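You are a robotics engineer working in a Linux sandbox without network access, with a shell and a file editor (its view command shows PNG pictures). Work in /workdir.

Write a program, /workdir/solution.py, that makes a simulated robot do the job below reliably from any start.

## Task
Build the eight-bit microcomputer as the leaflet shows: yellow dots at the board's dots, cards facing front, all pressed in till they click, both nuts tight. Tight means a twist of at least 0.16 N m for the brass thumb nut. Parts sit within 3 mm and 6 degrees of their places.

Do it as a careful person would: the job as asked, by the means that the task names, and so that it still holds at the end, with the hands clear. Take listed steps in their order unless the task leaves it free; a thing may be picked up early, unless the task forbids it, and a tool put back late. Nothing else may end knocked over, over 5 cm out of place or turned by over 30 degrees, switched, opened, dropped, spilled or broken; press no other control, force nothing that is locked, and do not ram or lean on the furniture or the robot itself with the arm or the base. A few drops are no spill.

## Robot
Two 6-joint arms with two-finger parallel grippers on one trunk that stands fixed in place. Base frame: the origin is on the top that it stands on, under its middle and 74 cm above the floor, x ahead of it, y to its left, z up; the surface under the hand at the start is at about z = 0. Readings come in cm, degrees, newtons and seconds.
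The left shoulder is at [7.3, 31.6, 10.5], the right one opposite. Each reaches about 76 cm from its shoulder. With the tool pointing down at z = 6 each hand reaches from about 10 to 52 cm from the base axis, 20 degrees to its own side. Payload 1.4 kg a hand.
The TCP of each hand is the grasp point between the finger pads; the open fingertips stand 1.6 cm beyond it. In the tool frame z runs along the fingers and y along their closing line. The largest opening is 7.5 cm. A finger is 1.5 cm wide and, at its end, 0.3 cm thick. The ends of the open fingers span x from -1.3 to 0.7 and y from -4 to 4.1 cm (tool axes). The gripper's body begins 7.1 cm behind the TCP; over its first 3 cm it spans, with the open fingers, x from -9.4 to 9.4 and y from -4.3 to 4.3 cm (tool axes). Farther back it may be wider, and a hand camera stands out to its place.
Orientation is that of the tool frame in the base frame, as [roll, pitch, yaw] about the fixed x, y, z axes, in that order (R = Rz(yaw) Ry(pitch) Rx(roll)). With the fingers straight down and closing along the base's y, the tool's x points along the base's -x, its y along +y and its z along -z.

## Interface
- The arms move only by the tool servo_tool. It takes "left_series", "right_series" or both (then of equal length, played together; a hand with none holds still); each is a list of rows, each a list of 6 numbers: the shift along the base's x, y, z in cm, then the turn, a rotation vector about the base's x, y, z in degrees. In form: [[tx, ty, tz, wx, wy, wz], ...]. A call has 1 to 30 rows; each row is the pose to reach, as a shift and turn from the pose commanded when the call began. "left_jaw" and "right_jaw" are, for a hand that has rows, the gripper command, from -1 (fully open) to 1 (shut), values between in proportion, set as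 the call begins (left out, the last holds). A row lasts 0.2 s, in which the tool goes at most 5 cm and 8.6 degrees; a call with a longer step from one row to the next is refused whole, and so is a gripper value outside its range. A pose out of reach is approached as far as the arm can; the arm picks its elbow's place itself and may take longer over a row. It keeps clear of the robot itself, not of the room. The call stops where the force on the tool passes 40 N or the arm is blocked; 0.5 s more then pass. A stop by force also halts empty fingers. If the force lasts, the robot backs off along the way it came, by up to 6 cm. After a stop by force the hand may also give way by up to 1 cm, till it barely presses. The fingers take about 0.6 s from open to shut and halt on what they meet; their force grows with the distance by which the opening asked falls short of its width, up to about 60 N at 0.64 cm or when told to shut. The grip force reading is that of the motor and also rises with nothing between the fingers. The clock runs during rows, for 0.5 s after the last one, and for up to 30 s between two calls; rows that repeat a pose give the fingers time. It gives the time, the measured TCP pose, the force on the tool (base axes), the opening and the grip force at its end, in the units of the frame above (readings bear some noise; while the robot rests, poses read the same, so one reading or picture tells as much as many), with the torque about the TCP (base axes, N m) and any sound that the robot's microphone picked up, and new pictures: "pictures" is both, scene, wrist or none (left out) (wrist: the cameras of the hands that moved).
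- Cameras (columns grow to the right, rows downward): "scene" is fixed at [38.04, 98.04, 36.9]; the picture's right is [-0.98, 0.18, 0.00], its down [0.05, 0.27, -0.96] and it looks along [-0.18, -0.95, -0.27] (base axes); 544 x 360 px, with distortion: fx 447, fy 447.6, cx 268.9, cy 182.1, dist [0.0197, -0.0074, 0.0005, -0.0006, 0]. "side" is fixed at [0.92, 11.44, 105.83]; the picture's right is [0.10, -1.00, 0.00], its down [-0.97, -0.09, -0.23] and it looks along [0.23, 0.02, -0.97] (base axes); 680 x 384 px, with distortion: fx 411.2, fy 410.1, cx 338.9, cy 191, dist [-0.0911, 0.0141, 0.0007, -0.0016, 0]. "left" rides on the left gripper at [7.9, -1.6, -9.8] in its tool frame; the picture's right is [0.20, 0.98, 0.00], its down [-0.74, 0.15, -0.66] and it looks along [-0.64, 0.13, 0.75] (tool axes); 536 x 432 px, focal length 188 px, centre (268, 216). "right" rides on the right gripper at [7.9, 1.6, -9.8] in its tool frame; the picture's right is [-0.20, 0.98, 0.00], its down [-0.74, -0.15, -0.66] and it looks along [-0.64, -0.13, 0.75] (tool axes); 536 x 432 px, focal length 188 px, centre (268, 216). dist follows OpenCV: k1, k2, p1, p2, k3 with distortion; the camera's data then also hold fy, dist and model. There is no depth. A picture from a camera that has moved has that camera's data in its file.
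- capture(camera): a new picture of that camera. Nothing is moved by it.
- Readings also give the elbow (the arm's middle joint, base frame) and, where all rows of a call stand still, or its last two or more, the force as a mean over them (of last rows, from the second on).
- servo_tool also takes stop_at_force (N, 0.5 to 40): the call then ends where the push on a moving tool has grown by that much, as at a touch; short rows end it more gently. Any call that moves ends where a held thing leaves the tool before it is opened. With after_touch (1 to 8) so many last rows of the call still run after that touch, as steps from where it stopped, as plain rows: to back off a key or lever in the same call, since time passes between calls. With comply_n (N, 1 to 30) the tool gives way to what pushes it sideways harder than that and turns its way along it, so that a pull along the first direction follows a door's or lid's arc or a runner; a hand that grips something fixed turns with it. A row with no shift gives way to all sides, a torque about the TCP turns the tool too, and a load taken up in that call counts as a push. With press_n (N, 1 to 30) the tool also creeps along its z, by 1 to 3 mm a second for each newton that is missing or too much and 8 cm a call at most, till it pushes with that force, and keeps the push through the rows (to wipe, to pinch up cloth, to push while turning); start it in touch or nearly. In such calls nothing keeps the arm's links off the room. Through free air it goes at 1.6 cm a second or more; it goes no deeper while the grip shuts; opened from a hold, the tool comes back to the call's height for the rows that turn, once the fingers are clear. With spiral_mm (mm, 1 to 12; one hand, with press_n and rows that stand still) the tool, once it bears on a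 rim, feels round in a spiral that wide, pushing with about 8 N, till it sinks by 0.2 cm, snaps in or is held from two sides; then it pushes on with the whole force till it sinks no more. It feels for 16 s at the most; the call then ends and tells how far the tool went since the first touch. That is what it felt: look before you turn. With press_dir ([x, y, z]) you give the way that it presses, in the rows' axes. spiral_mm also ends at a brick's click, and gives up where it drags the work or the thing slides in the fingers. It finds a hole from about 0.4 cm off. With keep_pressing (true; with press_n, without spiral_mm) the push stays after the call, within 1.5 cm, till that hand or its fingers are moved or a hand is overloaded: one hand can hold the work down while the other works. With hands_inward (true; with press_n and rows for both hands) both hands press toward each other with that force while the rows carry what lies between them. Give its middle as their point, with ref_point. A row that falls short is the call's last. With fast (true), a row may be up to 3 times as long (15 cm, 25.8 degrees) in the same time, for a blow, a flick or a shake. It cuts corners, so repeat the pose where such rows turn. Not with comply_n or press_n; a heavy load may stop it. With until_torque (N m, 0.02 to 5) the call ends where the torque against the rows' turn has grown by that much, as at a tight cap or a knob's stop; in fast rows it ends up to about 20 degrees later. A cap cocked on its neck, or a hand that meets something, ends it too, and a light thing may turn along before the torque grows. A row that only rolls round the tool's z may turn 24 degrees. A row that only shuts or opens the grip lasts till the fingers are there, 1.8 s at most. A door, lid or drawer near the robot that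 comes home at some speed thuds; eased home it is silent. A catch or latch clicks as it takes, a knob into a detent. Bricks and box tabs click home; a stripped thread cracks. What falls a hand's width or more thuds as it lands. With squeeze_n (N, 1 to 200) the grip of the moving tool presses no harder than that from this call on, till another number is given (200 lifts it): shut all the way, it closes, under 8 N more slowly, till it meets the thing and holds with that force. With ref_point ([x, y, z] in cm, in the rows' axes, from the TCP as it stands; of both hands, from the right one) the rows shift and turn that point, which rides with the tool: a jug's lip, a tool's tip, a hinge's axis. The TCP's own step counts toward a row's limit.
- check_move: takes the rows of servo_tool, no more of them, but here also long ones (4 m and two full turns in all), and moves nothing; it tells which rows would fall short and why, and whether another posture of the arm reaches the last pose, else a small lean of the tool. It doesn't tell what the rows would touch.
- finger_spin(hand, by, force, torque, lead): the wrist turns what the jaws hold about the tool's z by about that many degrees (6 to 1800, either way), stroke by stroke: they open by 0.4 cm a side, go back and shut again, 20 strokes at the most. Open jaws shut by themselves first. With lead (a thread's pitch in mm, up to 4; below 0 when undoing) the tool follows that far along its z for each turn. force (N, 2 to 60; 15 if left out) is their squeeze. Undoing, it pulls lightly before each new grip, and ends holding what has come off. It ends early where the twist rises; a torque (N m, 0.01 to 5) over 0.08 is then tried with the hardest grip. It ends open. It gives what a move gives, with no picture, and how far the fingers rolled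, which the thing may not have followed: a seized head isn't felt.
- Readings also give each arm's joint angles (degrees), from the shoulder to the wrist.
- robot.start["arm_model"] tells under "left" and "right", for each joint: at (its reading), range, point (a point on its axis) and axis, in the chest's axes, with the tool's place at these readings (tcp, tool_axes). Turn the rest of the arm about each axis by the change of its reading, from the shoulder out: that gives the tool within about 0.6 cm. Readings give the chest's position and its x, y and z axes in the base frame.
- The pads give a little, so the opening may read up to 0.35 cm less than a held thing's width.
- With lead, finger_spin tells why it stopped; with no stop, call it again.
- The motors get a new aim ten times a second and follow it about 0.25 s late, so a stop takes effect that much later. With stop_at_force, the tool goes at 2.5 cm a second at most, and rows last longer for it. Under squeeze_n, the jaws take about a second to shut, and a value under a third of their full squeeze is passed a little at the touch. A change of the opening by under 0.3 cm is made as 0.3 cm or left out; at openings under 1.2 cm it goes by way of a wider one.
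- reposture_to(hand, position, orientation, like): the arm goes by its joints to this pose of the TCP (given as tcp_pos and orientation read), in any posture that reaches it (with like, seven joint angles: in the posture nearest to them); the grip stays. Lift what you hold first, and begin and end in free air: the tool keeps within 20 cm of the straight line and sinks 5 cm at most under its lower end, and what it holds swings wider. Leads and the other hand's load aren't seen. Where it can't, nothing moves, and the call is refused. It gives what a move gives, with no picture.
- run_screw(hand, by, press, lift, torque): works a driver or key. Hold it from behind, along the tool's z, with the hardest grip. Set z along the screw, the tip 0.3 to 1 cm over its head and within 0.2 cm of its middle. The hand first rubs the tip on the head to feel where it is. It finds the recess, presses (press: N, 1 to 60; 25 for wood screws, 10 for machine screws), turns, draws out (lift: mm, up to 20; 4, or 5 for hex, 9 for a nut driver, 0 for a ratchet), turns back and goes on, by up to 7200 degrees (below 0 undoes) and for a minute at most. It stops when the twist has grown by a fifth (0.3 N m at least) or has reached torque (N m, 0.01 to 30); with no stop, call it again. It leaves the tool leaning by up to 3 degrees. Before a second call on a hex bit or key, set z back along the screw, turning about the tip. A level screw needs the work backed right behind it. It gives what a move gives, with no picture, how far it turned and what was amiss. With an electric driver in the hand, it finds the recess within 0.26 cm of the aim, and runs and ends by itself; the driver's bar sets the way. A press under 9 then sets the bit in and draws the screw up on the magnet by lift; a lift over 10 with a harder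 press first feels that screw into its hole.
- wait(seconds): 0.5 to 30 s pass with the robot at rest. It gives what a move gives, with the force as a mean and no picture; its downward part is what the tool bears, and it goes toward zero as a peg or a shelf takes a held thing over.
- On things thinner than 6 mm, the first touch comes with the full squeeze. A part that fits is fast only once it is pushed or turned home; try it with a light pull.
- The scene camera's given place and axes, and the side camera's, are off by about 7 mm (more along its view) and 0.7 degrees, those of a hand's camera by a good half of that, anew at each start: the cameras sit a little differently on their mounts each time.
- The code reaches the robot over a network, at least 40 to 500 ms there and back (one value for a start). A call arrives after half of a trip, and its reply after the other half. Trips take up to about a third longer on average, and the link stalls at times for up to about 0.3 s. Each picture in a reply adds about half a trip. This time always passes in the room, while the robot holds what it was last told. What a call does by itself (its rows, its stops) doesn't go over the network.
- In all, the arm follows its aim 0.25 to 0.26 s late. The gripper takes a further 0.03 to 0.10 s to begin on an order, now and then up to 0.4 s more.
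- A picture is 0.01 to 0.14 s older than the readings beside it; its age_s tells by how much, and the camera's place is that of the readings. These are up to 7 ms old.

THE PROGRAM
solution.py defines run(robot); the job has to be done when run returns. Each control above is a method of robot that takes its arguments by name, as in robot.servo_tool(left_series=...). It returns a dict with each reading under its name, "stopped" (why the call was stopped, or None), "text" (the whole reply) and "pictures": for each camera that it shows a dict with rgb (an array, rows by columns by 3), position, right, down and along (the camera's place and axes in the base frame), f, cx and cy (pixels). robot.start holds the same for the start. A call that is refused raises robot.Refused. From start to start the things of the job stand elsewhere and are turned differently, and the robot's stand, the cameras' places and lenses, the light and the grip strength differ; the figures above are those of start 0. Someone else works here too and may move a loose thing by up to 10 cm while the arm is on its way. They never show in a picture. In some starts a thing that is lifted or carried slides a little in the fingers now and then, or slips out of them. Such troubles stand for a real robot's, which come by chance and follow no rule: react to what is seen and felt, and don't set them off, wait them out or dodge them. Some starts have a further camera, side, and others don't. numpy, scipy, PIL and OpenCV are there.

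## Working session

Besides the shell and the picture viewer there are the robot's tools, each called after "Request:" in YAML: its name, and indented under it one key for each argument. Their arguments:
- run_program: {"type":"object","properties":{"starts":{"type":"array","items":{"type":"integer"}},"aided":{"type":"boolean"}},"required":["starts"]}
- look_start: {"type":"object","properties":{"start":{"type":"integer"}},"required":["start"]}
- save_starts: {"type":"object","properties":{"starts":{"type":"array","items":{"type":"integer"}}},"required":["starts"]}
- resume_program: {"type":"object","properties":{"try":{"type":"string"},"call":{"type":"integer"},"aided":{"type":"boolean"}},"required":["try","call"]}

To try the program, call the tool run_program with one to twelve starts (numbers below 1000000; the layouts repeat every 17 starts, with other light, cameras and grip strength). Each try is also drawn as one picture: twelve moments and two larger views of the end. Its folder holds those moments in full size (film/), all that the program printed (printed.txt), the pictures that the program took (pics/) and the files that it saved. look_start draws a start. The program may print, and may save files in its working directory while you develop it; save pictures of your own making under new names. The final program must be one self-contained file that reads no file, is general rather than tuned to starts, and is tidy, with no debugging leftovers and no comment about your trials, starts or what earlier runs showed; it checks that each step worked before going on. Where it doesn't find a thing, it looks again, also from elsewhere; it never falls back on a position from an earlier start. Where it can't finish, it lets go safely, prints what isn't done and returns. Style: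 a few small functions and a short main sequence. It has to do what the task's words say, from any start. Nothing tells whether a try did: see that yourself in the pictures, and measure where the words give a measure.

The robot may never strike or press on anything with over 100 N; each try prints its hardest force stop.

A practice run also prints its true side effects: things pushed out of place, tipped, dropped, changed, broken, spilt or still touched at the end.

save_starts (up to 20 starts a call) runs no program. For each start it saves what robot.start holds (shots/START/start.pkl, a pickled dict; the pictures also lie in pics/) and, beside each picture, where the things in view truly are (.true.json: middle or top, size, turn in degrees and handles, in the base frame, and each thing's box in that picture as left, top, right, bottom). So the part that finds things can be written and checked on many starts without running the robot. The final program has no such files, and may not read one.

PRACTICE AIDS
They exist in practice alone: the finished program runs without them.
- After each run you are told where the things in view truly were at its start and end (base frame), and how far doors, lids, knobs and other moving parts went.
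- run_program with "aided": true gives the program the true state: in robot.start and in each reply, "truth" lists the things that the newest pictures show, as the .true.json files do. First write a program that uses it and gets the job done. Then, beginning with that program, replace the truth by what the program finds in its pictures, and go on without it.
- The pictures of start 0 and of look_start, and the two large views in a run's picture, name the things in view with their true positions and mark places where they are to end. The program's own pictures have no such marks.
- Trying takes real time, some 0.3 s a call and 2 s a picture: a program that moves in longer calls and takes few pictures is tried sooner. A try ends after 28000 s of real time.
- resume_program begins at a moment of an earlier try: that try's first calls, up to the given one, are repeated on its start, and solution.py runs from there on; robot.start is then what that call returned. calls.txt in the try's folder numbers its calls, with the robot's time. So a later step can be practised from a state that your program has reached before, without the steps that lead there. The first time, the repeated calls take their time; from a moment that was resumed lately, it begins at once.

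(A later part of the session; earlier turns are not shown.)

```bash
cd /workdir && cat src/f_survey.py src/g_skills.py
```

```text
# ---------------------------------------------------------------- finding things

PLAIN = {"board": 0.22, "tray": 0.34, "rack": 0.17, "bar": 0.29}
ROUGH = (2, 2, 1.5, 3, 3, 5)
OVER_TRAY = [(0, -6, 0), (0, 6, 0), (-4, 10, 0), (4, -10, 0), (4, 10, 0), (-4, -10, 0), (0, 0, 0)]


def look_from(bench, arm, T):
    """Takes a picture with the tool at T; the result is the arm as it stood then."""
    bench.travel(arm, np.clip(arm.solve(T), LOWEST + 2, HIGHEST - 2))
    arm.snap()
    return copy(arm)


def look_around(bench, arm):
    return [look_from(bench, arm, flat(*SHOULDERS[arm.side][:2], swing * np.sign(SHOULDERS[arm.side][1])) @ pose([21, 0, 17], [0, 170, 0]))
            for swing in (-75, -40, -5, 30)]


def look_toward(bench, point, height=17, aside=0):
    """Takes a picture with the nearer arm that has a point in the middle of its free rows."""
    arm = min(bench.arms, key=lambda arm: norm(point[:2] - SHOULDERS[arm.side][:2]))
    x, y = point[:2] - SHOULDERS[arm.side][:2]
    stances = grid(np.arange(19, 39, 1.5), [height, height - 4], range(165, 201, 5))
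    tools = flat(*SHOULDERS[arm.side][:2], np.degrees(np.arctan2(y, x)) + aside) @ [
        pose([radius, 0, z], [0, pitch, 0]) for radius, z, pitch in stances]
    rows = pixels(inv(tools @ arm.mount)[:, :3] @ [*point, 1])[:, 1]
    costs = np.abs(rows - 125) + 5 * (height - stances[:, 1]) + 0.5 * np.abs(stances[:, 2] - 170) + 0.2 * arm.strain(tools, 0)
    for T in tools[np.argsort(costs)]:
        if bench.clearance(arm, arm.solve(T), arm.gap) > 1.5:
            return look_from(bench, arm, T)
    raise Setback("the %s arm finds no place to look from" % arm.side)


def in_view(view, places, within=44):
    seen = apply(inv(view.camera), places[:, :3, 3])
    return (np.abs(pixels(seen) - [268, 130]) < [268, 145]).all(1) & (norm(seen, axis=1) < within) & (seen[:, 2] > 5)


def guesses(bench, thing, views):
    """Where the views suggest that a stand or the bar lies, the likeliest place first."""
    spots = grid(np.arange(5, 56, 1.2), np.arange(-50, 66, 1.2), [0.3])
    spots = spots[bench.distance(spots, [thing] + [part for part in bench.parts if part.host is thing]) > 0]
    places = flat(spots[:, :1], spots[:, 1:2], np.arange(0, 360 if thing is bench.board else 180, 7.5)).reshape(-1, 4, 4)
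    scores = np.zeros(len(places))
    for view in views:
        seen = np.flatnonzero(in_view(view, places))
        alike = thing.likeness(view.image, view.hidden(), inv(view.camera) @ places[seen], TABLE, 0.6)
        if thing not in bench.stands:
            alike = by_edges(bench, view, thing, places[seen], alike)
        scores[seen] = np.maximum(scores[seen], alike)
    return places[promising(scores, places[:, :2, 3], 3, 9)]


def by_edges(bench, view, thing, places, alike):
    """Colour alone does not tell the bar from other pale strips, so the best places are rated by their edges too."""
    scores = np.zeros(len(places))
    for k in promising(alike, places[:, :2, 3], 20, 2.5):
        scores[k] = best(bench.sight(view, thing, places[k:k + 1], (2, 2, 0.5, 1, 1, 5))).worth
    return scores


def sort_cards(view, rack, inertia=0):
    """Tells by their colours in which slots the cards stand; with inertia, only a plain view moves them."""
    cards = [card for card in rack.cards if card.host in (None, rack)]
    scores = np.log(rack.tabs(view.image, view.hidden(), inv(view.camera) @ rack.pose[None])[..., 0])
    if inertia:
        scores += inertia * (np.abs(rack.slots[:, 1, 3] - [[card.local[1, 3]] for card in cards]) < 1)
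    for card, slot in zip(cards, linear_sum_assignment(-scores)[1]):
        card.host, card.local = rack, rack.slots[slot]


def line_up(bench, view, guess):
    """The rack's best fit about a guess that may be out by a slot; the cards are sorted to suit it."""
    rack, fits = bench.rack, []
    for T in guess @ flat(0, [0, -4.2, 4.2]):
        for _ in range(2):
            rack.put(T)
            sort_cards(view, rack)
            fits += bench.sight(view, rack, around(T, 1.2, 0.6, steps(4, 4)), ROUGH, reaches=WIDEST)
            T = fits[-1].pose
    rack.put(best(fits).pose)
    sort_cards(view, rack)
    return best(fits)


def facing(view, card):
    """Evidence that a card's chips are on the side where they are thought to be; below 0 if they are on the other."""
    T = inv(view.camera) @ card.pose
    eye = unit(inv(T)[:3, 3] - [0, 0, 4])
    uv = pixels(apply(T, grid([-2.9, 2.9], [0.2 * np.sign(eye[1])], [3.8, 5.6])))[None]
    if not 0.35 < abs(eye[1]) < 0.8 or card.colour[0] < 100 or sample(view.hidden(), uv).any() or (uv < 0).any():
        return 0
    chips, bare = tones(sample(view.image, uv))[0].reshape(2, 2, 3).transpose(1, 0, 2)
    return -eye[1] * (norm(bare - chips, axis=1).mean() - 0.35)


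def confirm(bench, thing, guess):
    """Looks closely at a guess, again where that puts the thing elsewhere; true if it is plainly there."""
    for _ in range(3):
        view = look_toward(bench, guess[:3, 3])
        places = around(guess, 9, 0.75, steps(174 if thing is bench.board else 90, 6))
        if thing is bench.rack and all(card.host is None for card in thing.cards):
            thing.put(places[thing.likeness(view.image, view.hidden(), inv(view.camera) @ places).argmax()])
            sort_cards(view, thing)
        fit = best(bench.sight(view, thing, places, (2, 2, 1.5, 3, 3, 5), 5, reaches=WIDEST))
        if fit.worth < PLAIN[thing.name] / 2:
            break
        near = norm(fit.pose[:2, 3] - guess[:2, 3]) < 4
        guess = flat(*fit.pose[:2, 3], yaw_of(fit.pose))
        if fit.worth > PLAIN[thing.name] and near:
            thing.put(fit.pose if thing in bench.stands else guess)
            if thing in bench.stands:
                bench.see_stand(view, thing, 1)
            return view


def find(bench, thing, views=()):
    """Finds a stand or the bar: where it last was, else by these views, else by new ones along the table."""
    if thing.local is None or not confirm(bench, thing, thing.pose):
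        for x in (None, 15, 29, 43):
            if x:
                views = [look_toward(bench, np.array([x, y, 0])) for y in range(48, -49, -16)]
            if any(confirm(bench, thing, guess) for guess in guesses(bench, thing, views)):
                return
        raise Setback("the %s is not to be seen" % thing.name)


def read_rack(bench, views):
    """Finds out which way the cards face and where each of them stands."""
    rack, evidence = bench.rack, 0
    for aside in (0, 20, -20, 35, -35):
        views = [view for view in views if in_view(view, rack.pose[None])[0]] + [look_toward(bench, rack.pose[:3, 3], 15, aside)]
        for view in views[::-1]:
            if bench.see_stand(view, rack, 3):
                if view is views[-1] and aside == 0:
                    sort_cards(view, rack)
                evidence += sum(facing(view, card) for card in rack.cards)
        if abs(evidence) > 0.4:
            break
        views = []
    if evidence < 0:
        rack.put(rack.pose @ flat(0, 0, 180))
        for card in rack.cards:
            card.local = pose(-2 * card.local[:3, 3] * [1, 1, 0]) @ card.local


def yellow_patches(view):
    """The rays to a picture's yellow patches, among which are the chips' dots and the nuts."""
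    _, _, sizes, centres = cv2.connectedComponentsWithStats(yellow(view.image) & (1 - view.hidden()))
    uv = centres[1:][sizes[1:, cv2.CC_STAT_AREA] > 4]
    return np.c_[(uv - CENTRE) / FOCAL, np.ones(len(uv))]


def beneath(bench, view, ray, height):
    """What bears a thing whose top, at that height, lies on a ray; and the frame on it under that point."""
    for host, level in ((bench.tray, TRAY_FLOOR), (bench.board, SOCKET_TOP - 0.2), (None, 0)):
        frame = host.pose if host else pose()
        camera = inv(frame) @ view.camera
        eye, way = camera[:3, 3], camera[:3, :3] @ ray
        point = eye + way * (level + height - eye[2]) / min(way[2], -0.01)
        if host is None or (np.abs(point) < host.highs[0])[:2].all():
            return host, frame @ flat(*point[:2], 0, level)


def candidates(bench, view, parts, middle):
    """For each yellow patch about the middle that no known thing explains: its host, and each part's best fit there."""
    known = [part for part in bench.parts if part.local is not None and part not in parts]
    for ray in yellow_patches(view):
        host, T = beneath(bench, view, ray, 1)
        if norm(T[:2, 3] - middle[:2]) < 13 and all(other.distance(apply(T, [[0, 0, 1]]))[0] > 0.7 for other in known):
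            fits = []
            for part in parts:
                foot = beneath(bench, view, ray, part.mark[2])[1]
                places = around(foot, 1, 0.2, np.arange(0, 1 if part.kind == "nut" else 360, 9)) @ flat(*-part.mark[:2])
                fits.append(best(bench.sight(view, part, places, part.slack(0.003 if host is bench.tray else 0.3),
                                             12 if part.colour == SILVER else 2, host.colour if host else TABLE, NARROW)))
            yield host, T, fits


def find_loose(bench, parts, points):
    """Looks at these points till each of the chips and nuts is plainly seen at a patch of its own."""
    spots, worths, places = [], np.zeros((len(parts), 200)), {}
    for count, point in enumerate(points):
        view = look_toward(bench, point, 12)
        for stand in (bench.board, bench.tray):
            if stand.distance([point])[0] < 8:
                bench.see_stand(view, stand, 3)
        for host, T, fits in candidates(bench, view, parts, point):
            spots.append(T[:2, 3])
            column = np.argmax(norm(spots - T[:2, 3], axis=1) < 2.5)
            for row, fit in enumerate(fits):
                if fit.worth > worths[row, column]:
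                    worths[row, column], places[row, column] = fit.worth, (host, inv(host.pose) @ fit.pose if host else fit.pose)
        chosen = list(zip(*linear_sum_assignment(-worths)))
        if min(worths[key] for key in chosen) > (0.27 - 0.02 * count if count < len(points) - 1 else 0.13):
            for part, key in zip(parts, chosen):
                part.host, part.local = places[key]
            return
    raise Setback("the %s is not to be seen" % parts[min(chosen, key=lambda key: worths[key])[0]].name)


def survey(bench):
    views = []
    for arm in bench.arms:
        arm.resync()
        arm.follow(bench.rise(arm, arm.read, 15.5))
    for arm in bench.arms:
        own = look_around(bench, arm)
        arm.calibrate(own)
        views += own
    for thing in bench.stands + [part for part in bench.parts if part.kind == "bar"]:
        find(bench, thing, views)
    for view in views:
        for stand in bench.stands:
            if in_view(view, stand.pose[None], 38)[0]:
                bench.see_stand(view, stand, 3)
    read_rack(bench, views)
    bench.rack.home = bench.rack.pose
    find_loose(bench, [part for part in bench.parts if part.kind in ("chip", "nut")], apply(bench.tray.pose, OVER_TRAY))


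# ---------------------------------------------------------------- picking and placing

TILTS = [tilt for tilt in range(-45, 46, 5) if tilt]


def fits(bench, arm, part, T, grasp):
    """Whether the open hand is clear of the other things and of the robot itself with the part at T."""
    q = arm.solve(up(0.3) @ T @ grasp)
    mates = [card for card in bench.rack.cards if card.host is part.host is bench.rack]
    if bench.clearance(arm, q, part.width + 1.2, [part, *mates]) < 0.1:
        return False
    hand = apply(arm.tool_at(q), HAND)[:, :2]
    if norm(hand - SHOULDERS[arm.side][:2], axis=1).min() > 12 and norm(hand, axis=1).min() > 7:
        return True
    bench.make_way(arm)
    return arm.can_reach(q)


def free_spots(bench, part):
    """Poses on the table, between the arms, where a part may be set down."""
    spots = flat(*grid(np.arange(17, 45, 3), np.arange(-18, 28, 3), range(0, 360, 30)).T)
    outline = part.model.points[::9] * [1, 1, 0] + [0, 0, 0.5]
    return [T for T in spots if norm(T[:2, 3] - SHOULDERS["left"][:2]) > 16 and bench.distance(apply(T, outline), [part]).min() > 2.5]


def swivels(bench, card):
    """Poses to which a card may be turned together with its rack, which must stay near its own place."""
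    rack, poses = bench.rack, []
    for T in around(card.pose, 0, 1, steps(21, 7)):
        after = T @ inv(card.local)
        change = split(inv(rack.home) @ after)
        if norm(change[:2]) < 3.5 and abs(change[5]) < 23 and bench.distance(apply(after, rack.model.points), [rack, *rack.cards]).min() > 0.5:
            poses.append(T)
    return poses


def plan(bench, part):
    """The arm and grasp for a part, and where it goes: None for its seat, or a spot to take it anew."""
    spots = swivels(bench, part) if part.kind == "card" else free_spots(bench, part)
    places = np.array([part.pose, *(bench.board.pose @ part.seat @ flat(0, 0, part.turns)), *spots, part.pose])
    seats, between = slice(1, 1 + len(part.turns)), slice(1 + len(part.turns), None)
    detour = (60 if part.kind == "card" else 25) + 0.1 * norm(places[between, :2, 3] - part.pose[:2, 3], axis=1)
    keys = [(arm, yaw, tilt) for arm in bench.arms for yaw in part.yaws for tilt in TILTS]
    holds = [(arm, hold(part.height, yaw, tilt, 1.5 * (part.kind == "bar"))) for arm, yaw, tilt in keys]
    effort = np.array([abs(key[2]) * (0.5 + abs(key[2]) / 40) + 6 * part.tries[key] for key in keys])
    costs, checked = np.array([arm.strain(places @ grasp, max(2.5, part.depth + 1.5)) for arm, grasp in holds]), set()
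    while True:
        take, give = effort + costs[:, 0], costs[:, seats].min(1)
        there, onward = take[:, None] + costs[:, between], (effort + give)[:, None] + costs[:, between]
        via = there.min(0) + onward.min(0) + detour
        first = last = np.argmin(take + give)
        if (take + give)[first] <= via.min():
            stop = []
        else:
            stop = [between.start + via.argmin()]
            first, last = there[:, via.argmin()].argmin(), onward[:, via.argmin()].argmin()
        legs = [(first, 0), (last, 1 + costs[last, seats].argmin())] + [(k, place) for k in (first, last) for place in stop]
        if max(costs[leg] for leg in legs) == np.inf:
            raise Setback("no arm can bring the %s to its place" % part.name)
        if checked.issuperset(legs):
            part.tries[keys[first]] += 1
            return *holds[first], places[stop[0]] if stop else None
        k, place = next(leg for leg in legs if leg not in checked)
        checked.add((k, place))
        if not fits(bench, holds[k][0], part, places[place], holds[k][1]):
            costs[k, place] = np.inf


def easiest(bench, arm, part, T, lift):
    """Of the ways in which the held part may lie at T, the one that suits the arm best."""
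    spins = flat(0, 0, part.turns)
    tools = T @ spins @ inv(part.local)
    cramped = [bench.clearance(arm, arm.solve(up(lift) @ tool), arm.gap) < 0.3 for tool in tools]
    return spins[np.argmin(arm.strain(tools, lift) + 0.05 * np.abs(joints_for(arm.side, tools)[:, 5]) + 99 * np.array(cramped))]


def hover(bench, arm, T, height):
    foot = (T @ arm.held.local)[2, 3] if arm.held else apply(T, FINGERTIP)[2]
    bench.travel(arm, bench.rise(arm, arm.solve(T), foot + height)[-1])


def correct_height(arm, part, rise):
    """Puts a part higher or lower, on the line along which the arm's camera saw it."""
    way = part.pose[:3, 3] - arm.camera[:3, 3]
    part.put(pose(way * rise / way[2]) @ part.pose, part.host)


def look_at(bench, arm, part, reach=0, afresh=True):
    """Takes a picture and fits a part at rest, after its stand. A card is where its rack puts it."""
    arm.snap()
    seen = afresh and part.host and bench.see_stand(arm, part.host, reach)
    if part.kind != "card":
        seen = bench.see_part(arm, part, reach * (0.4 if seen else 0.8), 0.3 if part.host is bench.board else 0.003)
    if not seen:
        raise Setback("the %s is not where it should be" % part.name)


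def approach(bench, arm, part, grasp):
    """Brings the open fingers over a part; false if it lies so differently that the grasp no longer suits."""
    hover(bench, arm, part.pose @ grasp, 4)
    arm.jaws(part.width + 1.8)
    before = part.pose
    look_at(bench, arm, part, 3)
    return norm(split(inv(before) @ part.pose)[3:]) < 15


def feel_ground(arm, part, grasp):
    """Touches the ground on both sides of a part, which tells its height better than a picture."""
    arm.settle(up(0.5) @ part.pose @ grasp, FINGERTIP, 0.2)
    arm.lower(part.height + 1.2)
    error = arm.lowest() - part.pose[2, 3]
    if abs(error) > 0.8:
        raise Setback("the fingers don't meet the ground beside the %s" % part.name)
    correct_height(arm, part, error)


def grip(bench, arm, part, grasp):
    """Steers the open fingers round a part and shuts them."""
    def offset():
        return split(inv(part.pose @ grasp @ pose(FINGERTIP)) @ arm.pose @ pose(FINGERTIP))

    arm.go(up(1.6) @ part.pose @ grasp)
    look_at(bench, arm, part)
    grounded = part.host in (None, bench.tray)
    if grounded:
        feel_ground(arm, part, grasp)
    for _ in range(3):
        arm.settle(part.pose @ grasp, FINGERTIP, 0.08)
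        look_at(bench, arm, part, afresh=not grounded)
        if norm(offset()[:3]) < 0.15:
            break
    arm.push(0)
    arm.jaws(0, 30 if part.kind == "chip" else 60)
    if abs(arm.gap - part.width) > 0.3:
        raise Setback("the fingers missed the %s" % part.name)
    off = offset() * [1, 0, 1, 0, 1, 0]
    part.put(arm.pose @ inv(grasp @ pose(FINGERTIP) @ pose(off[:3], off[3:]) @ pose(-FINGERTIP)), arm)
    arm.held = part


def let_go(arm, host):
    part = arm.held
    arm.push(0)
    arm.held = None
    part.put(part.pose, host)
    arm.jaws(part.width + 1.2)
    arm.go(up(part.top - part.height + 0.8) @ arm.pose, 1)


def set_down(bench, arm, spot, host=None):
    part = arm.held
    T = spot @ easiest(bench, arm, part, spot, 2.5) @ inv(part.local)
    hover(bench, arm, T, 2.5)
    arm.settle(up(0.6) @ T, part.local[:3, 3], 0.2)
    arm.lower(1.4)
    let_go(arm, host)
    part.put(flat(*part.pose[:2, 3], yaw_of(part.pose), spot[2, 3]), host)


def swivel(bench, arm, slot, spot):
    """Turns the rack a little by the card that the hand grips in it."""
    card = arm.held
    arm.go(spot @ inv(card.local), 0.5)
    bench.rack.put(card.pose @ inv(slot))
    let_go(arm, bench.rack)
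    card.local = slot


def fetch(bench, part):
    """Gets a part into a hand that can fit it, by way of a better place if need be."""
    for _ in range(4):
        arm, grasp, spot = plan(bench, part)
        if not approach(bench, arm, part, grasp):
            continue
        part.source = part.host, part.local
        grip(bench, arm, part, grasp)
        if spot is not None and part.kind == "card":
            swivel(bench, arm, part.source[1], pose(part.pose[:3, 3] - spot[:3, 3]) @ spot)
            continue
        arm.go(up(1.5) @ arm.pose, 1)
        if spot is None:
            return
        set_down(bench, arm, spot)
    raise Setback("the %s can't be handed over" % part.name)
```

```bash
cd /workdir && cat src/h_fitting.py; cat dev.py; cat solution.py
```

```text
# ---------------------------------------------------------------- fitting

# Where a part is tried in turn, in units of its play: along the way it may slide in the pads, and along their closing line.
FEELING = [(0, 0), (0, 0), (1, 0), (-1, 0), (0, 1), (0, -1), (2, 0), (-2, 0), (1, 1), (-1, -1), (1, -1), (-1, 1), (3, 0), (-3, 0)]


def look_at_board(bench, arm, reach=0):
    arm.snap()
    if not bench.see_stand(arm, bench.board, reach) and not bench.see_stand(arm, bench.board, 3):
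        raise Setback("the board is not where it was")
    if arm.held:
        bench.see_held(arm)


def offset_from(bench, part, T):
    """Where a part is from a pose on the board."""
    return (inv(bench.board.pose) @ part.pose)[:3, 3] - T[:3, 3]


def land(bench, arm, T, height, within, sink):
    """Steers the held part to that height over a pose on the board and lets it down lightly, by sink beyond the pose."""
    part = arm.held
    arm.go(bench.board.pose @ up(height + 0.7) @ T @ inv(part.local), 1)
    look_at_board(bench, arm)
    for _ in range(4):
        arm.settle(bench.board.pose @ up(height) @ T @ inv(part.local), part.local[:3, 3], within / 2)
        look_at_board(bench, arm)
        if norm(offset_from(bench, part, T)[:2]) < within:
            break
    arm.lower(offset_from(bench, part, T)[2] + sink + 0.35)
    arm.push(part.nudge, part.local[:3, 3])
    look_at_board(bench, arm)
    return offset_from(bench, part, T)


def lift(arm, height):
    arm.push(0)
    arm.go(up(height) @ arm.pose, 1)


def gauge(bench, arm, mouth):
    """Sets the held part on solid ground beside its seat, which tells how high it sits in the fingers."""
    part = arm.held
    rest = pose(np.multiply(part.rest, [1, -np.sign(mouth[1, 3]), 1])) @ mouth
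    arm.go(bench.board.pose @ up(1.3 - part.rest[2]) @ rest @ inv(part.local), 1)
    error = land(bench, arm, rest, 0.6, 0.2, 0.3)[2]
    if abs(error) > 0.85:
        raise Setback("the %s sits badly in the fingers" % part.name)
    correct_height(arm, part, -error)
    lift(arm, 1 - part.rest[2])


def insert(bench, arm, part):
    """Steers the held part over its seat and feels about till it has entered; gives the seat."""
    seat = part.seat @ easiest(bench, arm, part, bench.board.pose @ part.seat, part.depth + 1.5)
    mouth, gauged = up(part.depth) @ seat, None
    hover(bench, arm, bench.board.pose @ mouth @ inv(part.local), 2.5)
    look_at_board(bench, arm, 3)
    for _ in range(8):
        if gauged is None:
            gauge(bench, arm, mouth)
            gauged = part.local
        aside = (mouth @ part.pads())[:3, :2] @ FEELING[part.landings % len(FEELING)] * part.play
        part.landings += 1
        miss = land(bench, arm, pose(aside) @ mouth, 0.3, 0.09, part.entry)
        if norm((part.local - gauged)[:3, 3]) > 0.2:
            gauged = None
        elif miss[2] < -0.5 * part.entry and norm(miss[:2]) < 0.45:
            return seat
        lift(arm, 0.8 - min(miss[2], 0))
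    raise Setback("the %s does not enter" % part.name)


def press_home(arm, point, most):
    """Presses harder and harder till it clicks."""
    clicks = arm.clicks
    for force in range(10, most + 1, 3):
        try:
            arm.push(force, point)
        except Setback:
            if arm.clicks <= clicks:
                raise
        if arm.clicks > clicks:
            break
    arm.push(0)
    return arm.clicks > clicks


def press_top(bench, arm, part):
    """Presses on the middle of a part that stands in its seat, with the lower corners of the fingertips."""
    corner = min(([x, 0, FINGERTIP[2]] for x in (-0.56, 0.71)), key=lambda point: apply(arm.pose, point)[2])
    arm.jaws(np.clip(part.width / 2 - 0.4, 0, 1.2))
    for _ in range(3):
        look_at_board(bench, arm)
        above = apply(bench.board.pose @ part.seat, [0, 0, part.top + part.depth + 0.2])
        T = pose(above - apply(arm.pose, corner)) @ arm.pose
        if norm(T[:3, 3] - arm.pose[:3, 3]) < 0.15:
            break
        arm.settle(T, corner, 0.08)
    arm.lower(part.entry + 0.7)
    clicked = press_home(arm, corner, 28)
    arm.go(up(1.5) @ arm.pose, 1)
    if not clicked:
        raise Setback("the %s did not click" % part.name)


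def strokes(bench, part):
    """The arm, and the tool poses in the board's frame, for the longest clockwise stroke on a nut."""
    options = []
    for arm in bench.arms:
        for tilt in range(-35, 36, 5):
            tools = np.array([part.seat @ hold(0.5, -yaw, tilt) for yaw in range(0, 720, 6)])
            free = room(joints_for(arm.side, bench.board.pose @ up(0.5) @ tools) - arm.errors[:6]) > 5
            for run in np.split(np.arange(len(free)), np.flatnonzero(~free)):
                if len(run) > 6:
                    options.append((min(len(run), 38) * 0.9 ** (abs(tilt) / 5), arm, tools[run[1:38]]))
    for _, arm, tools in sorted(options, key=lambda option: -option[0]):
        if all(fits(bench, arm, part, bench.board.pose, T) for T in tools[::4]):
            return arm, tools
    raise Setback("no arm can turn the %s" % part.name)


def tighten(bench, part):
    """Runs a nut down stroke by stroke, till the wrist feels well over the twist that is asked."""
    arm, tools = strokes(bench, part)
    hover(bench, arm, bench.board.pose @ tools[0], 2)
    arm.jaws(3.6)
    look_at_board(bench, arm, 3)
    for _ in range(4000 // (6 * len(tools)) + 3):
        arm.settle(bench.board.pose @ tools[0], FINGERTIP, 0.1)
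        look_at_board(bench, arm)
        path = [arm.solve(bench.board.pose @ T) for T in tools]
        arm.follow(path[:1])
        arm.jaws(0, 50)
        if abs(arm.gap - part.width) > 0.3:
            raise Setback("the %s is not on its stud" % part.name)
        arm.follow(path[1:], until_torque=0.25)
        reached = np.argmin(norm(np.array(path) - arm.read, axis=1))
        while reached < len(path) - 1 and arm.twist < TIGHT:
            reached += 1
            arm.follow([path[reached]])
        tight = arm.twist >= TIGHT
        arm.push(0)
        arm.jaws(3.6)
        if tight:
            arm.go(up(1.8) @ arm.pose, 1)
            return arm
        arm.follow(path[reached::-1])
    raise Setback("the %s does not get tight" % part.name)


def inspect(bench, arm, part):
    """Makes sure by a picture that a part lies in its seat."""
    seat = part.local
    look_at(bench, arm, part)
    if norm((part.local - seat)[:3, 3]) > 0.45:
        raise Setback("the %s is not in its seat" % part.name)
    part.local = seat


def fit(bench, part):
    if part.host not in bench.arms:
        fetch(bench, part)
    arm = part.host
    seat = insert(bench, arm, part)
    if part.kind == "bar":
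        arm.lower(offset_from(bench, part, seat)[2] + 0.4)
        arm.push(part.nudge, part.local[:3, 3])
        if offset_from(bench, part, seat)[2] > 0.35:
            raise Setback("the bar does not go down")
    clicked = part.kind in ("chip", "card") and press_home(arm, part.local[:3, 3], 13 if part.kind == "chip" else 22)
    let_go(arm, bench.board)
    part.local = seat
    if part.kind in ("chip", "card") and not clicked:
        press_top(bench, arm, part)
    if part.kind == "nut":
        arm = tighten(bench, part)
    if part.kind in ("bar", "nut"):
        inspect(bench, arm, part)
    part.done = True


# ---------------------------------------------------------------- the job

def back_off(bench, arm):
    """Frees a hand and lifts it; a part that has slipped from its fingers lies somewhere below."""
    if arm.held and arm.gap < arm.held.width - 0.4:
        arm.held.put(arm.held.pose)
        arm.held = None
    if not arm.held and arm.gap < 6:
        arm.jaws(arm.gap + 1.2)
    if arm.lowest() < 14:
        arm.follow(bench.rise(arm, arm.read, arm.lowest() + 3.5), 1)
    arm.resync()


def recover(bench, part):
    """After a setback, finds out again where things are, and has the part ready for a new try."""
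    for arm in bench.arms:
        back_off(bench, arm)
    if part.host in bench.arms:
        find(bench, bench.board)
        host, local = part.source
        if part.kind != "card" and host is not bench.board:
            set_down(bench, part.host, host.pose @ local if host else local, host)
    elif part.kind == "bar":
        find(bench, part)
    elif part.host is bench.rack:
        find(bench, bench.rack)
    elif part.kind != "card":
        nearby = part.pose[:3, 3] * [1, 1, 0] + [[0, 0, 0], *grid([-6, 6], [-6, 6], [0])]
        find_loose(bench, [part], [*nearby, *apply(bench.tray.pose, OVER_TRAY[:2])])
    else:
        raise Setback("the %s can't be taken up again" % part.name)


def persist(bench, part):
    """Fits a part, with a few new tries where something goes wrong."""
    for attempt in range(7):
        try:
            if attempt:
                recover(bench, part)
            return fit(bench, part)
        except Setback as setback:
            last = setback
    raise last


def withdraw(bench):
    """Puts down what is still held and takes both hands clear."""
    for arm in bench.arms:
        back_off(bench, arm)
        if arm.held:
            set_down(bench, arm, min(free_spots(bench, arm.held), key=lambda T: arm.strain(T @ inv(arm.held.local), 2.5)))
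    bench.make_way()


def run(robot):
    bench = Bench(robot)
    try:
        survey(bench)
        for part in bench.parts:
            persist(bench, part)
    except (Setback, robot.Refused) as setback:
        print("Stopped: %s. Not fitted: %s." % (setback, ", ".join(part.name for part in bench.parts if not part.done)))
    try:
        withdraw(bench)
    except (Setback, robot.Refused) as setback:
        print("The hands are not parked: %s." % setback)
import sys,pickle,time,os,traceback,zlib
sys.path.insert(0,'/workdir')
import prog
from prog import *
np.set_printoptions(precision=2,suppress=True,linewidth=200)
LOG=open('log.txt','w');ROBOT=[None];N=[0];LAST={};T0=time.time()
def now(): return getattr(ROBOT[0],'_n',1)-1+N[0]
def say(*a): print('[%s]'%now(),*[str(x).replace('np.float64','') for x in a],file=LOG,flush=True)
def wrap(cls,name):
    def deco(f):
        old=getattr(cls,name)
        setattr(cls,name,lambda *a,**k:f(old,*a,**k));return f
    return deco
@wrap(Arm,'note')
def _(old,s,o):
    old(s,o);ROBOT[0]=s.robot;s.F=np.array(o[s.side+'_ft_force']);s.M=np.array(o[s.side+'_wrist_torque']);s.t=o['time'];s.ff=o[s.side+'_finger_force']
    extra=[l for l in o['text'].split('\n') if not any(l.startswith(x) for x in('time','left_','right_','chest','left joints','right joints','truth','stops so','stopped'))]
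    if (extra or o['stopped']) and o is not s.robot.start: say('  !!',o['stopped'],extra)
Arm.__getstate__=lambda s:{k:v for k,v in s.__dict__.items() if k not in('robot','image')}
Arm.__copy__=lambda s:(lambda c:(c.__dict__.update(s.__dict__),c)[1])(Arm.__new__(Arm))
@wrap(Arm,'snap')
def _(old,s):
    robot=s.robot;got=[]
    class Spy:
        def capture(_,**k): got.append(robot.capture(**k));return got[0]
    s.robot=Spy();old(s);s.robot=robot;s.n=now();s.truth=got[0].get('truth')
    LAST.setdefault('snaps',[]).append(dict(n=s.n,side=s.side,read=s.read,gap=s.gap,mount=s.mount,gain=s.gain,errors=s.errors.copy(),truth=s.truth,held=s.held and (s.held.name,s.held.local)))
def draw(image,hidden,model,T,z=2,crop=(0,0,536,262)):
    im=cv2.resize(np.ascontiguousarray(image.astype(np.uint8)[...,::-1]),None,fx=z,fy=z,interpolation=cv2.INTER_CUBIC)
    pts,out,step=model.edges(T,hidden)
    if len(pts):
        uv,n,w=nearest_edges(image,T,pts,out,step,1);r=((uv-pixels(apply(T,pts)))*n).sum(1);w=w/(1+(r/.45)**2)**2
        for p,k in zip((pixels(apply(T,pts))+.5)*z-.5,w): cv2.circle(im,tuple(int(round(a*16)) for a in p),10,(255,255,0) if k>.3 else (0,0,255),-1,cv2.LINE_AA,4)
    return im[crop[1]*z:crop[3]*z,crop[0]*z:crop[2]*z][::-1,::-1]
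@wrap(prog,'track')
def _(old,image,hidden,model,start,*a):
    T,q=old(image,hidden,model,start,*a);LAST['track']=(image,hidden,model,T);LAST['q']=q;return T,q
def dump(tag,z=2,crop=(0,0,536,262)):
    cv2.imwrite('%04d_%s.jpg'%(now(),tag.replace(' ','_')),draw(*LAST['track'],z=z,crop=crop),[1,88])
def _keep(arm,thing): LAST.setdefault('fits',[]).append(dict(n=arm.n,side=arm.side,name=thing.name,T=LAST['track'][3],q=LAST['q'],on={p.name:p.local for p in BENCH[0].parts if p.host is thing},host=getattr(thing.host,'name',None) or getattr(thing.host,'side',None)))
BENCH=[None]
@wrap(Arm,'settle')
def _(old,s,T,point,*a,**k):
    n=now();r=old(s,T,point,*a,**k);say('   settle',now()-n,apply(s.pose,point)-apply(T,point),split(inv(T)@s.pose)[3:],'bias',s.bias);return r
@wrap(Arm,'push')
def _(old,s,F,*a):
    P=s.pose;r=old(s,F,*a)
    if F: say('   push',F,s.F,apply(s.pose,FINGERTIP)-apply(P,FINGERTIP))
@wrap(Arm,'jaws')
def _(old,s,gap,*a):
    old(s,gap,*a)
    if gap==0: say('   grip',s.gap,s.ff)
@wrap(Arm,'follow')
def _(old,s,path,*a,**k):
    old(s,path,*a,**k)
    if k or (len(path)==1 and s.gap<2.5 and not s.held): say('   turn',s.twist,s.aim-s.read,s.gap)
@wrap(prog,'plan')
def _(old,b,part):
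    t=time.time();r=old(b,part);g=r[1];say(' plan',part.name,r[0].side,'tilt %.0f'%np.degrees(np.arccos(-g[2,2])),r[0].solve(part.pose@g),None if r[2] is None else split(r[2]),'%.1fs'%(time.time()-t));return r
@wrap(prog,'strokes')
def _(old,b,part):
    r=old(b,part);say(' strokes',r[0].side,len(r[1])*6,'tilt %.0f'%np.degrees(np.arccos(-r[1][0][2,2])));return r
for name in('insert','press_top','tighten','set_down','grip','gauge','swivel','recover','inspect','withdraw'):
    wrap(prog,name)(lambda old,*a,name=name:(say(' '+name),old(*a))[1])
@wrap(prog,'fit')
def _(old,b,part):
    BENCH[0]=b;save(b);say('FIT',part.name,'real %.0f cpu %.0f'%(time.time()-T0,time.process_time()))
    try: return old(b,part)
    except Setback as e: say('SETBACK',e);raise
@wrap(prog,'recover')
def _(old,b,part):
    try: return old(b,part)
    except Setback as e: say('SETBACK in recover',e);raise
@wrap(prog,'best')
def _(old,fits):
    r=old(fits);LAST['best']=r;return r
def note_fit(arm,thing,kind):
    f=LAST['best']
    LAST.setdefault('fits',[]).append(dict(n=arm.n,side=arm.side,name=thing.name,kind=kind,T=inv(arm.camera)@thing.pose,q=f.quality,w=f.worth,on={p.name:p.local for p in BENCH[0].parts if p.host is thing},host=getattr(thing.host,'name',None) or getattr(thing.host,'side',None)))
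@wrap(Bench,'see_stand')
def _(old,b,arm,stand,reach=0):
    BENCH[0]=b;P=stand.pose;r=old(b,arm,stand,reach);f=LAST['best'];note_fit(arm,stand,'stand')
    say('    see',stand.name,'' if r else 'NOT','w %.2f q %.2f'%f[:2],reach or '',split(inv(P)@stand.pose));return r
@wrap(Bench,'see_part')
def _(old,b,arm,part,*a):
    P=part.pose;r=old(b,arm,part,*a);f=LAST['best'];note_fit(arm,part,'part')
    say('    see',part.name,'' if r else 'NOT','w %.2f q %.2f'%f[:2],split(inv(P)@part.pose)[[0,1,2,5]]);return r
@wrap(Bench,'see_held')
def _(old,b,arm):
    part=arm.held;P=part.pose;old(b,arm);f=LAST['best'];note_fit(arm,part,'held')
    tr=true_rel(getattr(arm,'truth',None),part);e=split(inv(b.board.pose@part.seat)@part.pose)
    say('    held','w %.2f q %.2f'%f[:2],'moved %.2f'%norm((part.pose-P)[:3,3]),'rel',e[[0,1,2,5]],'true',tr)
@wrap(prog,'land')
def _(old,b,arm,T,*a):
    r=old(b,arm,T,*a);say('  landed',(T-arm.held.seat)[:3,3],'miss',r);return r
@wrap(prog,'correct_height')
def _(old,arm,part,rise): say('  height %.2f'%rise);old(arm,part,rise)
@wrap(Arm,'can_reach')
def _(old,s,q):
    r=old(s,q);say('   can_reach',s.side,q,r);return r
@wrap(Bench,'sight')
def _(old,b,arm,thing,places,slack,tries=1,*a,**k):
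    r=old(b,arm,thing,places,slack,tries,*a,**k)
    if tries==5: say('  confirm',thing.name,['%.2f/%.2f'%f[:2] for f in r],split(max(r,key=lambda f:f.worth).pose) if r else '')
    return r
@wrap(Arm,'calibrate')
def _(old,s,views): old(s,views);say('mount',s.side,split(s.mount@inv(MOUNTS[s.side])),'gain',s.gain)
@wrap(prog,'facing')
def _(old,view,card):
    r=old(view,card)
    if r: say('    facing',card.name,'%.2f'%r)
    return r
@wrap(prog,'find_loose')
def _(old,b,parts,points):
    old(b,parts,points)
    for p in parts: say('  found',p.name,getattr(p.host,'name',None),split(p.local)[[0,1,2,5]])
@wrap(prog,'survey')
def _(old,b):
    BENCH[0]=b;old(b);say('SURVEYED',[split(t.pose)[[0,1,5]] for t in b.stands+[b.parts[12]]],[round(c.local[1,3],1) for c in b.rack.cards])
def save(b,name='state'): open('%s_%d.pkl'%(name,now()),'wb').write(zlib.compress(pickle.dumps(b)))
def finish():
    pickle.dump({k:LAST.get(k) for k in('snaps','fits')},open('data.pkl','wb'));say('END real %.0f cpu %.0f'%(time.time()-T0,time.process_time()))
def load(f):
    b=pickle.loads(zlib.decompress(open('/workdir/runs/'+f,'rb').read()))
    for k,a in enumerate(b.arms): a.errors=b.state[10*k:10*k+10]
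    return b
def resume(robot,f):
    b=load(f);N[0]=int(f[:-4].split('_')[-1])
    for a in b.arms: a.robot=robot;a.note(robot.start)
    return b
LAY=pickle.load(open('/workdir/layouts.pkl','rb'))
def layout(robot):
    B=[t for t in robot.start['truth'] if 'main' in t['name']][0]
    return min(range(17),key=lambda k:norm(np.array([t for t in LAY[k] if 'main' in t['name']][0]['centre'])-B['centre']))
def cheat(b,lay):
    L=LAY[lay]
    g=lambda n:[flat(*t['centre'][:2],t['yaw'],t['foot_top_z'][0]) for t in L if n in t['name']]
    b.board.put(g('main')[0]);b.tray.put(g('processor')[0]@flat(3.09,-4.77,0,-.4));b.rack.put(g('red c')[0]@flat(0,.12,0,-.8))
    src=[g('processor')[0],*g('memory'),g('window')[0],g('timer')[0],g('clock')[0],g('relay')[0]]+[g(c[0].split()[0]+' c')[0]@pose([0,.12,0],[2.3,0,0]) for c in CARDS]+g('bar')+g('nut')
    for p,T in zip(b.parts,src): p.put(T,dict(chip=b.tray,nut=b.tray,card=b.rack,bar=None)[p.kind])
def true_rel(truth,part):
    B=[t for t in truth or [] if 'main' in t['name']]
    if not B: return None
    S=flat(*B[0]['centre'][:2],B[0]['yaw'])@part.seat
    w=part.name.split();key=w[0]+' c' if part.kind=='card' else w[-2] if w[-1]=='chip' else w[-1]
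    C=[t for t in truth if key in t['name']]
    if not C: return None
    c=min(C,key=lambda t:norm(t['centre'][:2]-S[:2,3]))
    return np.r_[apply(inv(S),[*c['centre'][:2],c['foot_top_z'][0]]),(c['yaw']-B[0]['yaw']+180)%360-180,c['tilt']]
import sys; sys.path.insert(0,'/workdir')
from dev import *
def run(robot):
  try: prog.run(robot)
  except Exception: say(traceback.format_exc());print('crash')
  finally: finish()
```

```bash
cd /workdir && grep -h "!!" runs/028_*/log.txt | sed -e 's/^\[[0-9]*\]//' | sed -e 's/[0-9.]\+/N/g' | cut -c1-260 | sort | uniq -c | sort -rn | head -40; grep -E "FIT|SETBACK|END" runs/028_start70/log.txt | cut -c1-150 | head -40
```

```text
     64    !! None ['heard: snap']
     16    !! None ["left hand out of reach, approached as far as the arm can: row N (row N: the arm would meet the robot's body; short by N cm and N degrees)"]
      9    !! stopped in row N (left hand): the held thing left the tool; the commanded pose is now the measured one []
      7    !! stopped in row N (right hand): the held thing left the tool; the commanded pose is now the measured one []
      5    !! None ["right hand out of reach, approached as far as the arm can: row N (row N: the arm would meet the robot's body; short by N cm and N degrees)"]
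      2    !! stopped in row N (left hand): the torque grew by the amount asked; the commanded pose is now the measured one []
      2    !! None ['left hand out of reach, approached as far as the arm can: row N (row N: the arm would meet the other arm; short by N cm and N degrees)']
      1    !! None ['right hand out of reach, approached as far as the arm can: row N (row N: joint N at its end (N is at the shoulder); short by N cm and N degrees)']
[55] FIT processor real 262 cpu 62
[122] FIT first memory chip real 364 cpu 67
[188] SETBACK the first memory chip did not click
[194] FIT first memory chip real 442 cpu 74
[205] SETBACK the first memory chip is not where it should be
[213] FIT first memory chip real 466 cpu 81
[223] SETBACK the fingers missed the first memory chip
[229] FIT first memory chip real 485 cpu 85
[244] SETBACK the left arm was stopped in row 5 (left hand): the held thing left the tool; the commanded pose is now the measured one
[252] FIT first memory chip real 513 cpu 91
[264] SETBACK the left arm was stopped in row 5 (left hand): the held thing left the tool; the commanded pose is now the measured one
[272] FIT first memory chip real 540 cpu 97
[286] SETBACK the left arm was stopped in row 5 (left hand): the held thing left the tool; the commanded pose is now the measured one
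[294] FIT first memory chip real 573 cpu 106
[306] SETBACK the left arm was stopped in row 5 (left hand): the held thing left the tool; the commanded pose is now the measured one
[312] END real 594 cpu 109
```

```bash
cd /workdir && ls runs/028_start70 | head -30; head -c 1500 runs/028_start70/calls.txt; echo; grep -h "check_move" runs/028_start82/calls.txt | head -3 | cut -c1-600; grep -rh "would fall" runs/026_*/ runs/027_*/ --include=*.txt | sed -e 's/[0-9.]\+/N/g' | cut -c1-420 | sort | uniq -c | sort -rn | head -12
```

```text
calls.txt
data.pkl
film
film.png
log.txt
pics
printed.txt
solution.py
state_122.pkl
state_194.pkl
state_213.pkl
state_229.pkl
state_252.pkl
state_272.pkl
state_294.pkl
state_55.pkl
1 1.0 s reposture_to
2 3.0 s servo_tool
3 3.9 s reposture_to
4 5.7 s servo_tool
5 10.1 s servo_tool
6 15.7 s servo_tool
7 17.3 s servo_tool
8 17.4 s capture
9 21.1 s servo_tool
10 21.3 s capture
11 25.0 s servo_tool
12 25.1 s capture
13 28.8 s servo_tool
14 28.9 s capture
15 31.8 s servo_tool
16 37.3 s servo_tool
17 41.9 s servo_tool
18 42.0 s capture
19 45.7 s servo_tool
20 45.8 s capture
21 49.5 s servo_tool
22 49.6 s capture
23 53.3 s servo_tool
24 53.5 s capture
25 60.1 s servo_tool
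26 65.6 s servo_tool
27 66.8 s servo_tool
28 67.0 s capture
29 76.8 s servo_tool
30 78.3 s servo_tool
31 83.8 s servo_tool
32 86.0 s servo_tool
33 86.1 s capture
34 97.3 s servo_tool
35 99.5 s servo_tool
36 102.4 s servo_tool
37 102.5 s capture
38 106.3 s servo_tool
39 106.4 s capture
40 124.0 s servo_tool
41 124.2 s capture
42 137.3 s servo_tool
43 137.4 s capture
44 144.2 s servo_tool
45 149.9 s servo_tool
46 151.6 s servo_tool
47 151.7 s capture
48 159.9 s servo_tool
49 160.0 s capture
50 166.2 s servo_tool
51 166.3 s capture
52 172.6 s servo_tool
53 172.7 s capture
54 180.4 s servo_tool
55 180.6 s capture
56 191.7 s servo_tool
57 195.4 s servo_tool
58 200.9 s servo_tool
59 204.3 s servo_tool
60 205.7 s servo_tool
61 205.8 s capture
62 208.1 s servo_tool
63 208.2 s capture
64 210.7 s servo_tool
65 212.9 s servo_tool
66 215.1 s servo_tool
67 217.3 s servo_tool
68 219.6 s servo_tool
69 221.8 s servo_tool
70 224.0 s servo_tool
71 224.1 s capture
72 226.5 s servo_tool
73 228.8 s servo_tool
74 2
233 525.1 s check_move
332 715.0 s check_move
421 886.9 s check_move
```

```bash
cd /workdir && grep -rh "fall short\|clear posture" runs/ --include=log.txt --include=printed.txt | cut -c1-700 | awk 'NR%9==1' | head -12; grep -h "out of reach" runs/028_*/log.txt | cut -c1-220 | head -30
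```

```text
[821]   !! None ["left hand out of reach, approached as far as the arm can: row 5 (row 5: the arm would meet the robot's body; short by 0.6 cm and 1.0 degrees)"]
[822]   !! None ["left hand out of reach, approached as far as the arm can: row 8 (row 8: the arm would meet the robot's body; short by 0.9 cm and 1.0 degrees)"]
[823]   !! None ['left hand out of reach, approached as far as the arm can: row 7 (row 7: the arm would meet the other arm; short by 0.5 cm and 1.0 degrees)']
[825]   !! None ["left hand out of reach, approached as far as the arm can: row 8 (row 8: the arm would meet the robot's body; short by 0.7 cm and 1.0 degrees)"]
[826]   !! None ["left hand out of reach, approached as far as the arm can: row 8 (row 8: the arm would meet the robot's body; short by 0.6 cm and 1.0 degrees)"]
[831]   !! None ["left hand out of reach, approached as far as the arm can: row 3 (row 3: the arm would meet the robot's body; short by 0.5 cm and 0.0 degrees)"]
[834]   !! None ['left hand out of reach, approached as far as the arm can: row 1 (row 1: the arm would meet the other arm; short by 1.6 cm and 1.0 degrees)']
[291]   !! None ["left hand out of reach, approached as far as the arm can: row 2 (row 2: the arm would meet the robot's body; short by 0.3 cm and 1.0 degrees)"]
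[295]   !! None ["left hand out of reach, approached as far as the arm can: row 2 (row 2: the arm would meet the robot's body; short by 1.0 cm and 2.0 degrees)"]
[296]   !! None ["left hand out of reach, approached as far as the arm can: row 2 (row 2: the arm would meet the robot's body; short by 0.7 cm and 1.0 degrees)"]
[397]   !! None ["left hand out of reach, approached as far as the arm can: row 21 (row 21: the arm would meet the robot's body; short by 1.7 cm and 3.0 degrees)"]
[399]   !! None ["left hand out of reach, approached as far as the arm can: row 7 (row 7: the arm would meet the robot's body; short by 0.5 cm and 1.0 degrees)"]
[402]   !! None ["left hand out of reach, approached as far as the arm can: row 6 (row 6: the arm would meet the robot's body; short by 0.3 cm and 1.0 degrees)"]
[403]   !! None ["left hand out of reach, approached as far as the arm can: row 4 (row 4: the arm would meet the robot's body; short by 0.3 cm and 1.0 degrees)"]
[446]   !! None ["left hand out of reach, approached as far as the arm can: row 3 (row 3: the arm would meet the robot's body; short by 0.3 cm and 0.0 degrees)"]
[447]   !! None ["left hand out of reach, approached as far as the arm can: row 2 (row 2: the arm would meet the robot's body; short by 0.5 cm and 0.0 degrees)"]
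[488]   !! None ["left hand out of reach, approached as far as the arm can: row 3 (row 3: the arm would meet the robot's body; short by 0.7 cm and 1.0 degrees)"]
[492]   !! None ["left hand out of reach, approached as far as the arm can: row 2 (row 2: the arm would meet the robot's body; short by 0.6 cm and 3.0 degrees)"]
[263]   !! None ["right hand out of reach, approached as far as the arm can: row 2 (row 2: the arm would meet the robot's body; short by 0.4 cm and 0.0 degrees)"]
[265]   !! None ["right hand out of reach, approached as far as the arm can: row 5 (row 5: the arm would meet the robot's body; short by 0.4 cm and 1.0 degrees)"]
[315]   !! None ["right hand out of reach, approached as far as the arm can: row 5 (row 5: the arm would meet the robot's body; short by 0.3 cm and 0.0 degrees)"]
[1091]   !! None ["right hand out of reach, approached as far as the arm can: row 4 (row 4: the arm would meet the robot's body; short by 0.3 cm and 0.0 degrees)"]
[450]   !! None ["right hand out of reach, approached as far as the arm can: row 6 (row 6: the arm would meet the robot's body; short by 0.3 cm and 0.0 degrees)"]
[471]   !! None ['right hand out of reach, approached as far as the arm can: row 2 (row 2: joint 4 at its end (1 is at the shoulder); short by 0.6 cm and 0.0 degrees)']
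```

```bash
cd /workdir && grep -rl "fall short" runs/ 2>/dev/null | head; for f in $(grep -rl "fall short" runs/ | head -3); do grep -a "fall short" $f | cut -c1-700 | awk 'NR%7==1' | head -5; done
```

```text
runs/026_start0/body.pkl
0@��0l��?6PϢo��?V�NӔ�׿x>��}�5@vI|��Z�H�Y~6�8��Z��@�?�t�bhhK��h	��R�(KKK��h�C�v�pJ��<R���?�n0p��?���֋.@��0l��?6PϢo��?V�NӔ�׿(3x86@vI|��Z�H�Y~6�8��Z��@�?�t�bhhK��h	��R�(KKK��h�C�v�pJ��<R���?�n0p��?����-@��0l��?6PϢo��?V�NӔ�׿���2��6@vI|��Z�H�Y~6�8��Z��@�?�t�bhhK��h	��R�(KKK��h�C�v�pJ��<R���?�n0p��?����h{+@��0l��?6PϢo��?V�NӔ�׿��V�&�7@vI|��Z�H�Y~6�8��Z��@�?�t�bhhK��h	��R�(KKK��h�C�v�pJ��<R���?�n0p��?����1�)@��0l��?6PϢo��?V�NӔ�׿;�觴%8@vI|��Z�H�Y~6�8��Z��@
�$�$@oU���<R���?Av�:�`�?=����9@���}�п�HG����ۆ\�@�?�t�be��left hand would fall short: row 16, 17, 18, 19, 20, 21, 22, 23 (row 16: the arm would meet the robot's body; short by 0.4 cm and 0.0 degrees; no clear posture reaches the last pose from here)�t�(G?陙����KZK]�(hhK��h	��R�(KKK��h�C�<R���9PϢo����k��<��{�~;@9PϢo��<R���?고�4
��	2@vI|��Z�H�Y~6�8��Z��@�?�t�bhhK��h	��R�(KKK��h�C�fX�H�F�������?y�G,Z��?n]Zz4@sΓE��?��¸�O�?��H�<�_��2@vI|��Z�H�Y~6�8��Z��@�?�t�bhhK��h	��R�(KKK��h�C�fX�H�F�������?y�G,Z��?�����3@sΓE��?��¸�O�?��H��ˤ;R3@vI|��Z�H�Y~6�8��Z��@�?�t�bhhK��h	��R�(KKK��h�C�fX�H�F�������?y�G,Z��?jh�_��2@sΓE��?��¸�O�?��H⿞�6���3@vI|��Z�H�Y~6�8��Z��@�?�t�bhhK��h	��R�(KKK��h�C�fX�H�F�������?y�G,Z��?�����-2@sΓE��?��¸�O�?��H�N�ȎV�4@vI|��Z�H�Y~6�8��Z��@�?�t
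a��f�*@���}��?�HG���� �\�@�?�t�bhhK��h	��R�(KKK��h�C���i�����¸�O������Z�пRk&F�9@`�k6��������?���T��l"���+@���}��?�HG���� �\�@�?�t�bhhK��h	��R�(KKK��h�C���i�����¸�O������Z�п���c�8@`�k6��������?���T����~�;-@���}��?�HG���� �\�@�?�t�bhhK��h	��R�(KKK��h�C���i�����¸�O������Z�пNv�KH8@`�k6��������?���T��0�,�.@���}��?�HG���� �\�@�?�t�bhhK��h	��R�(KKK��h�C���i�����¸�O������Z�п����,Y7@`�k6��������?���T���fPh��/@���}��?�HG���� �\�@
�l7@���}��?�HG���� �\�@�?�t�bhhK��h	��R�(KKK��h�C�b�k6��?����￼��T�?,�^L�;+@��i������¸�O������Z�п��A�F8@���}��?�HG���� �\�@�?�t�bhhK��h	��R�(KKK��h�C�b�k6��?����￼��T�?(�1R��)@��i������¸�O������Z�пm��Ե8@���}��?�HG���� �\�@�?�t�bhhK��h	��R�(KKK��h�C�b�k6��?����￼��T�?$�X�+(@��i������¸�O������Z�пoe:bZ9@���}��?�HG���� �\�@�?�t�bhhK��h	��R�(KKK��h�C�b�k6��?����￼��T�?!��]P�&@��i������¸�O������Z�п�O����9@���}��?�HG���� �\�@�?�t�bhhK
```

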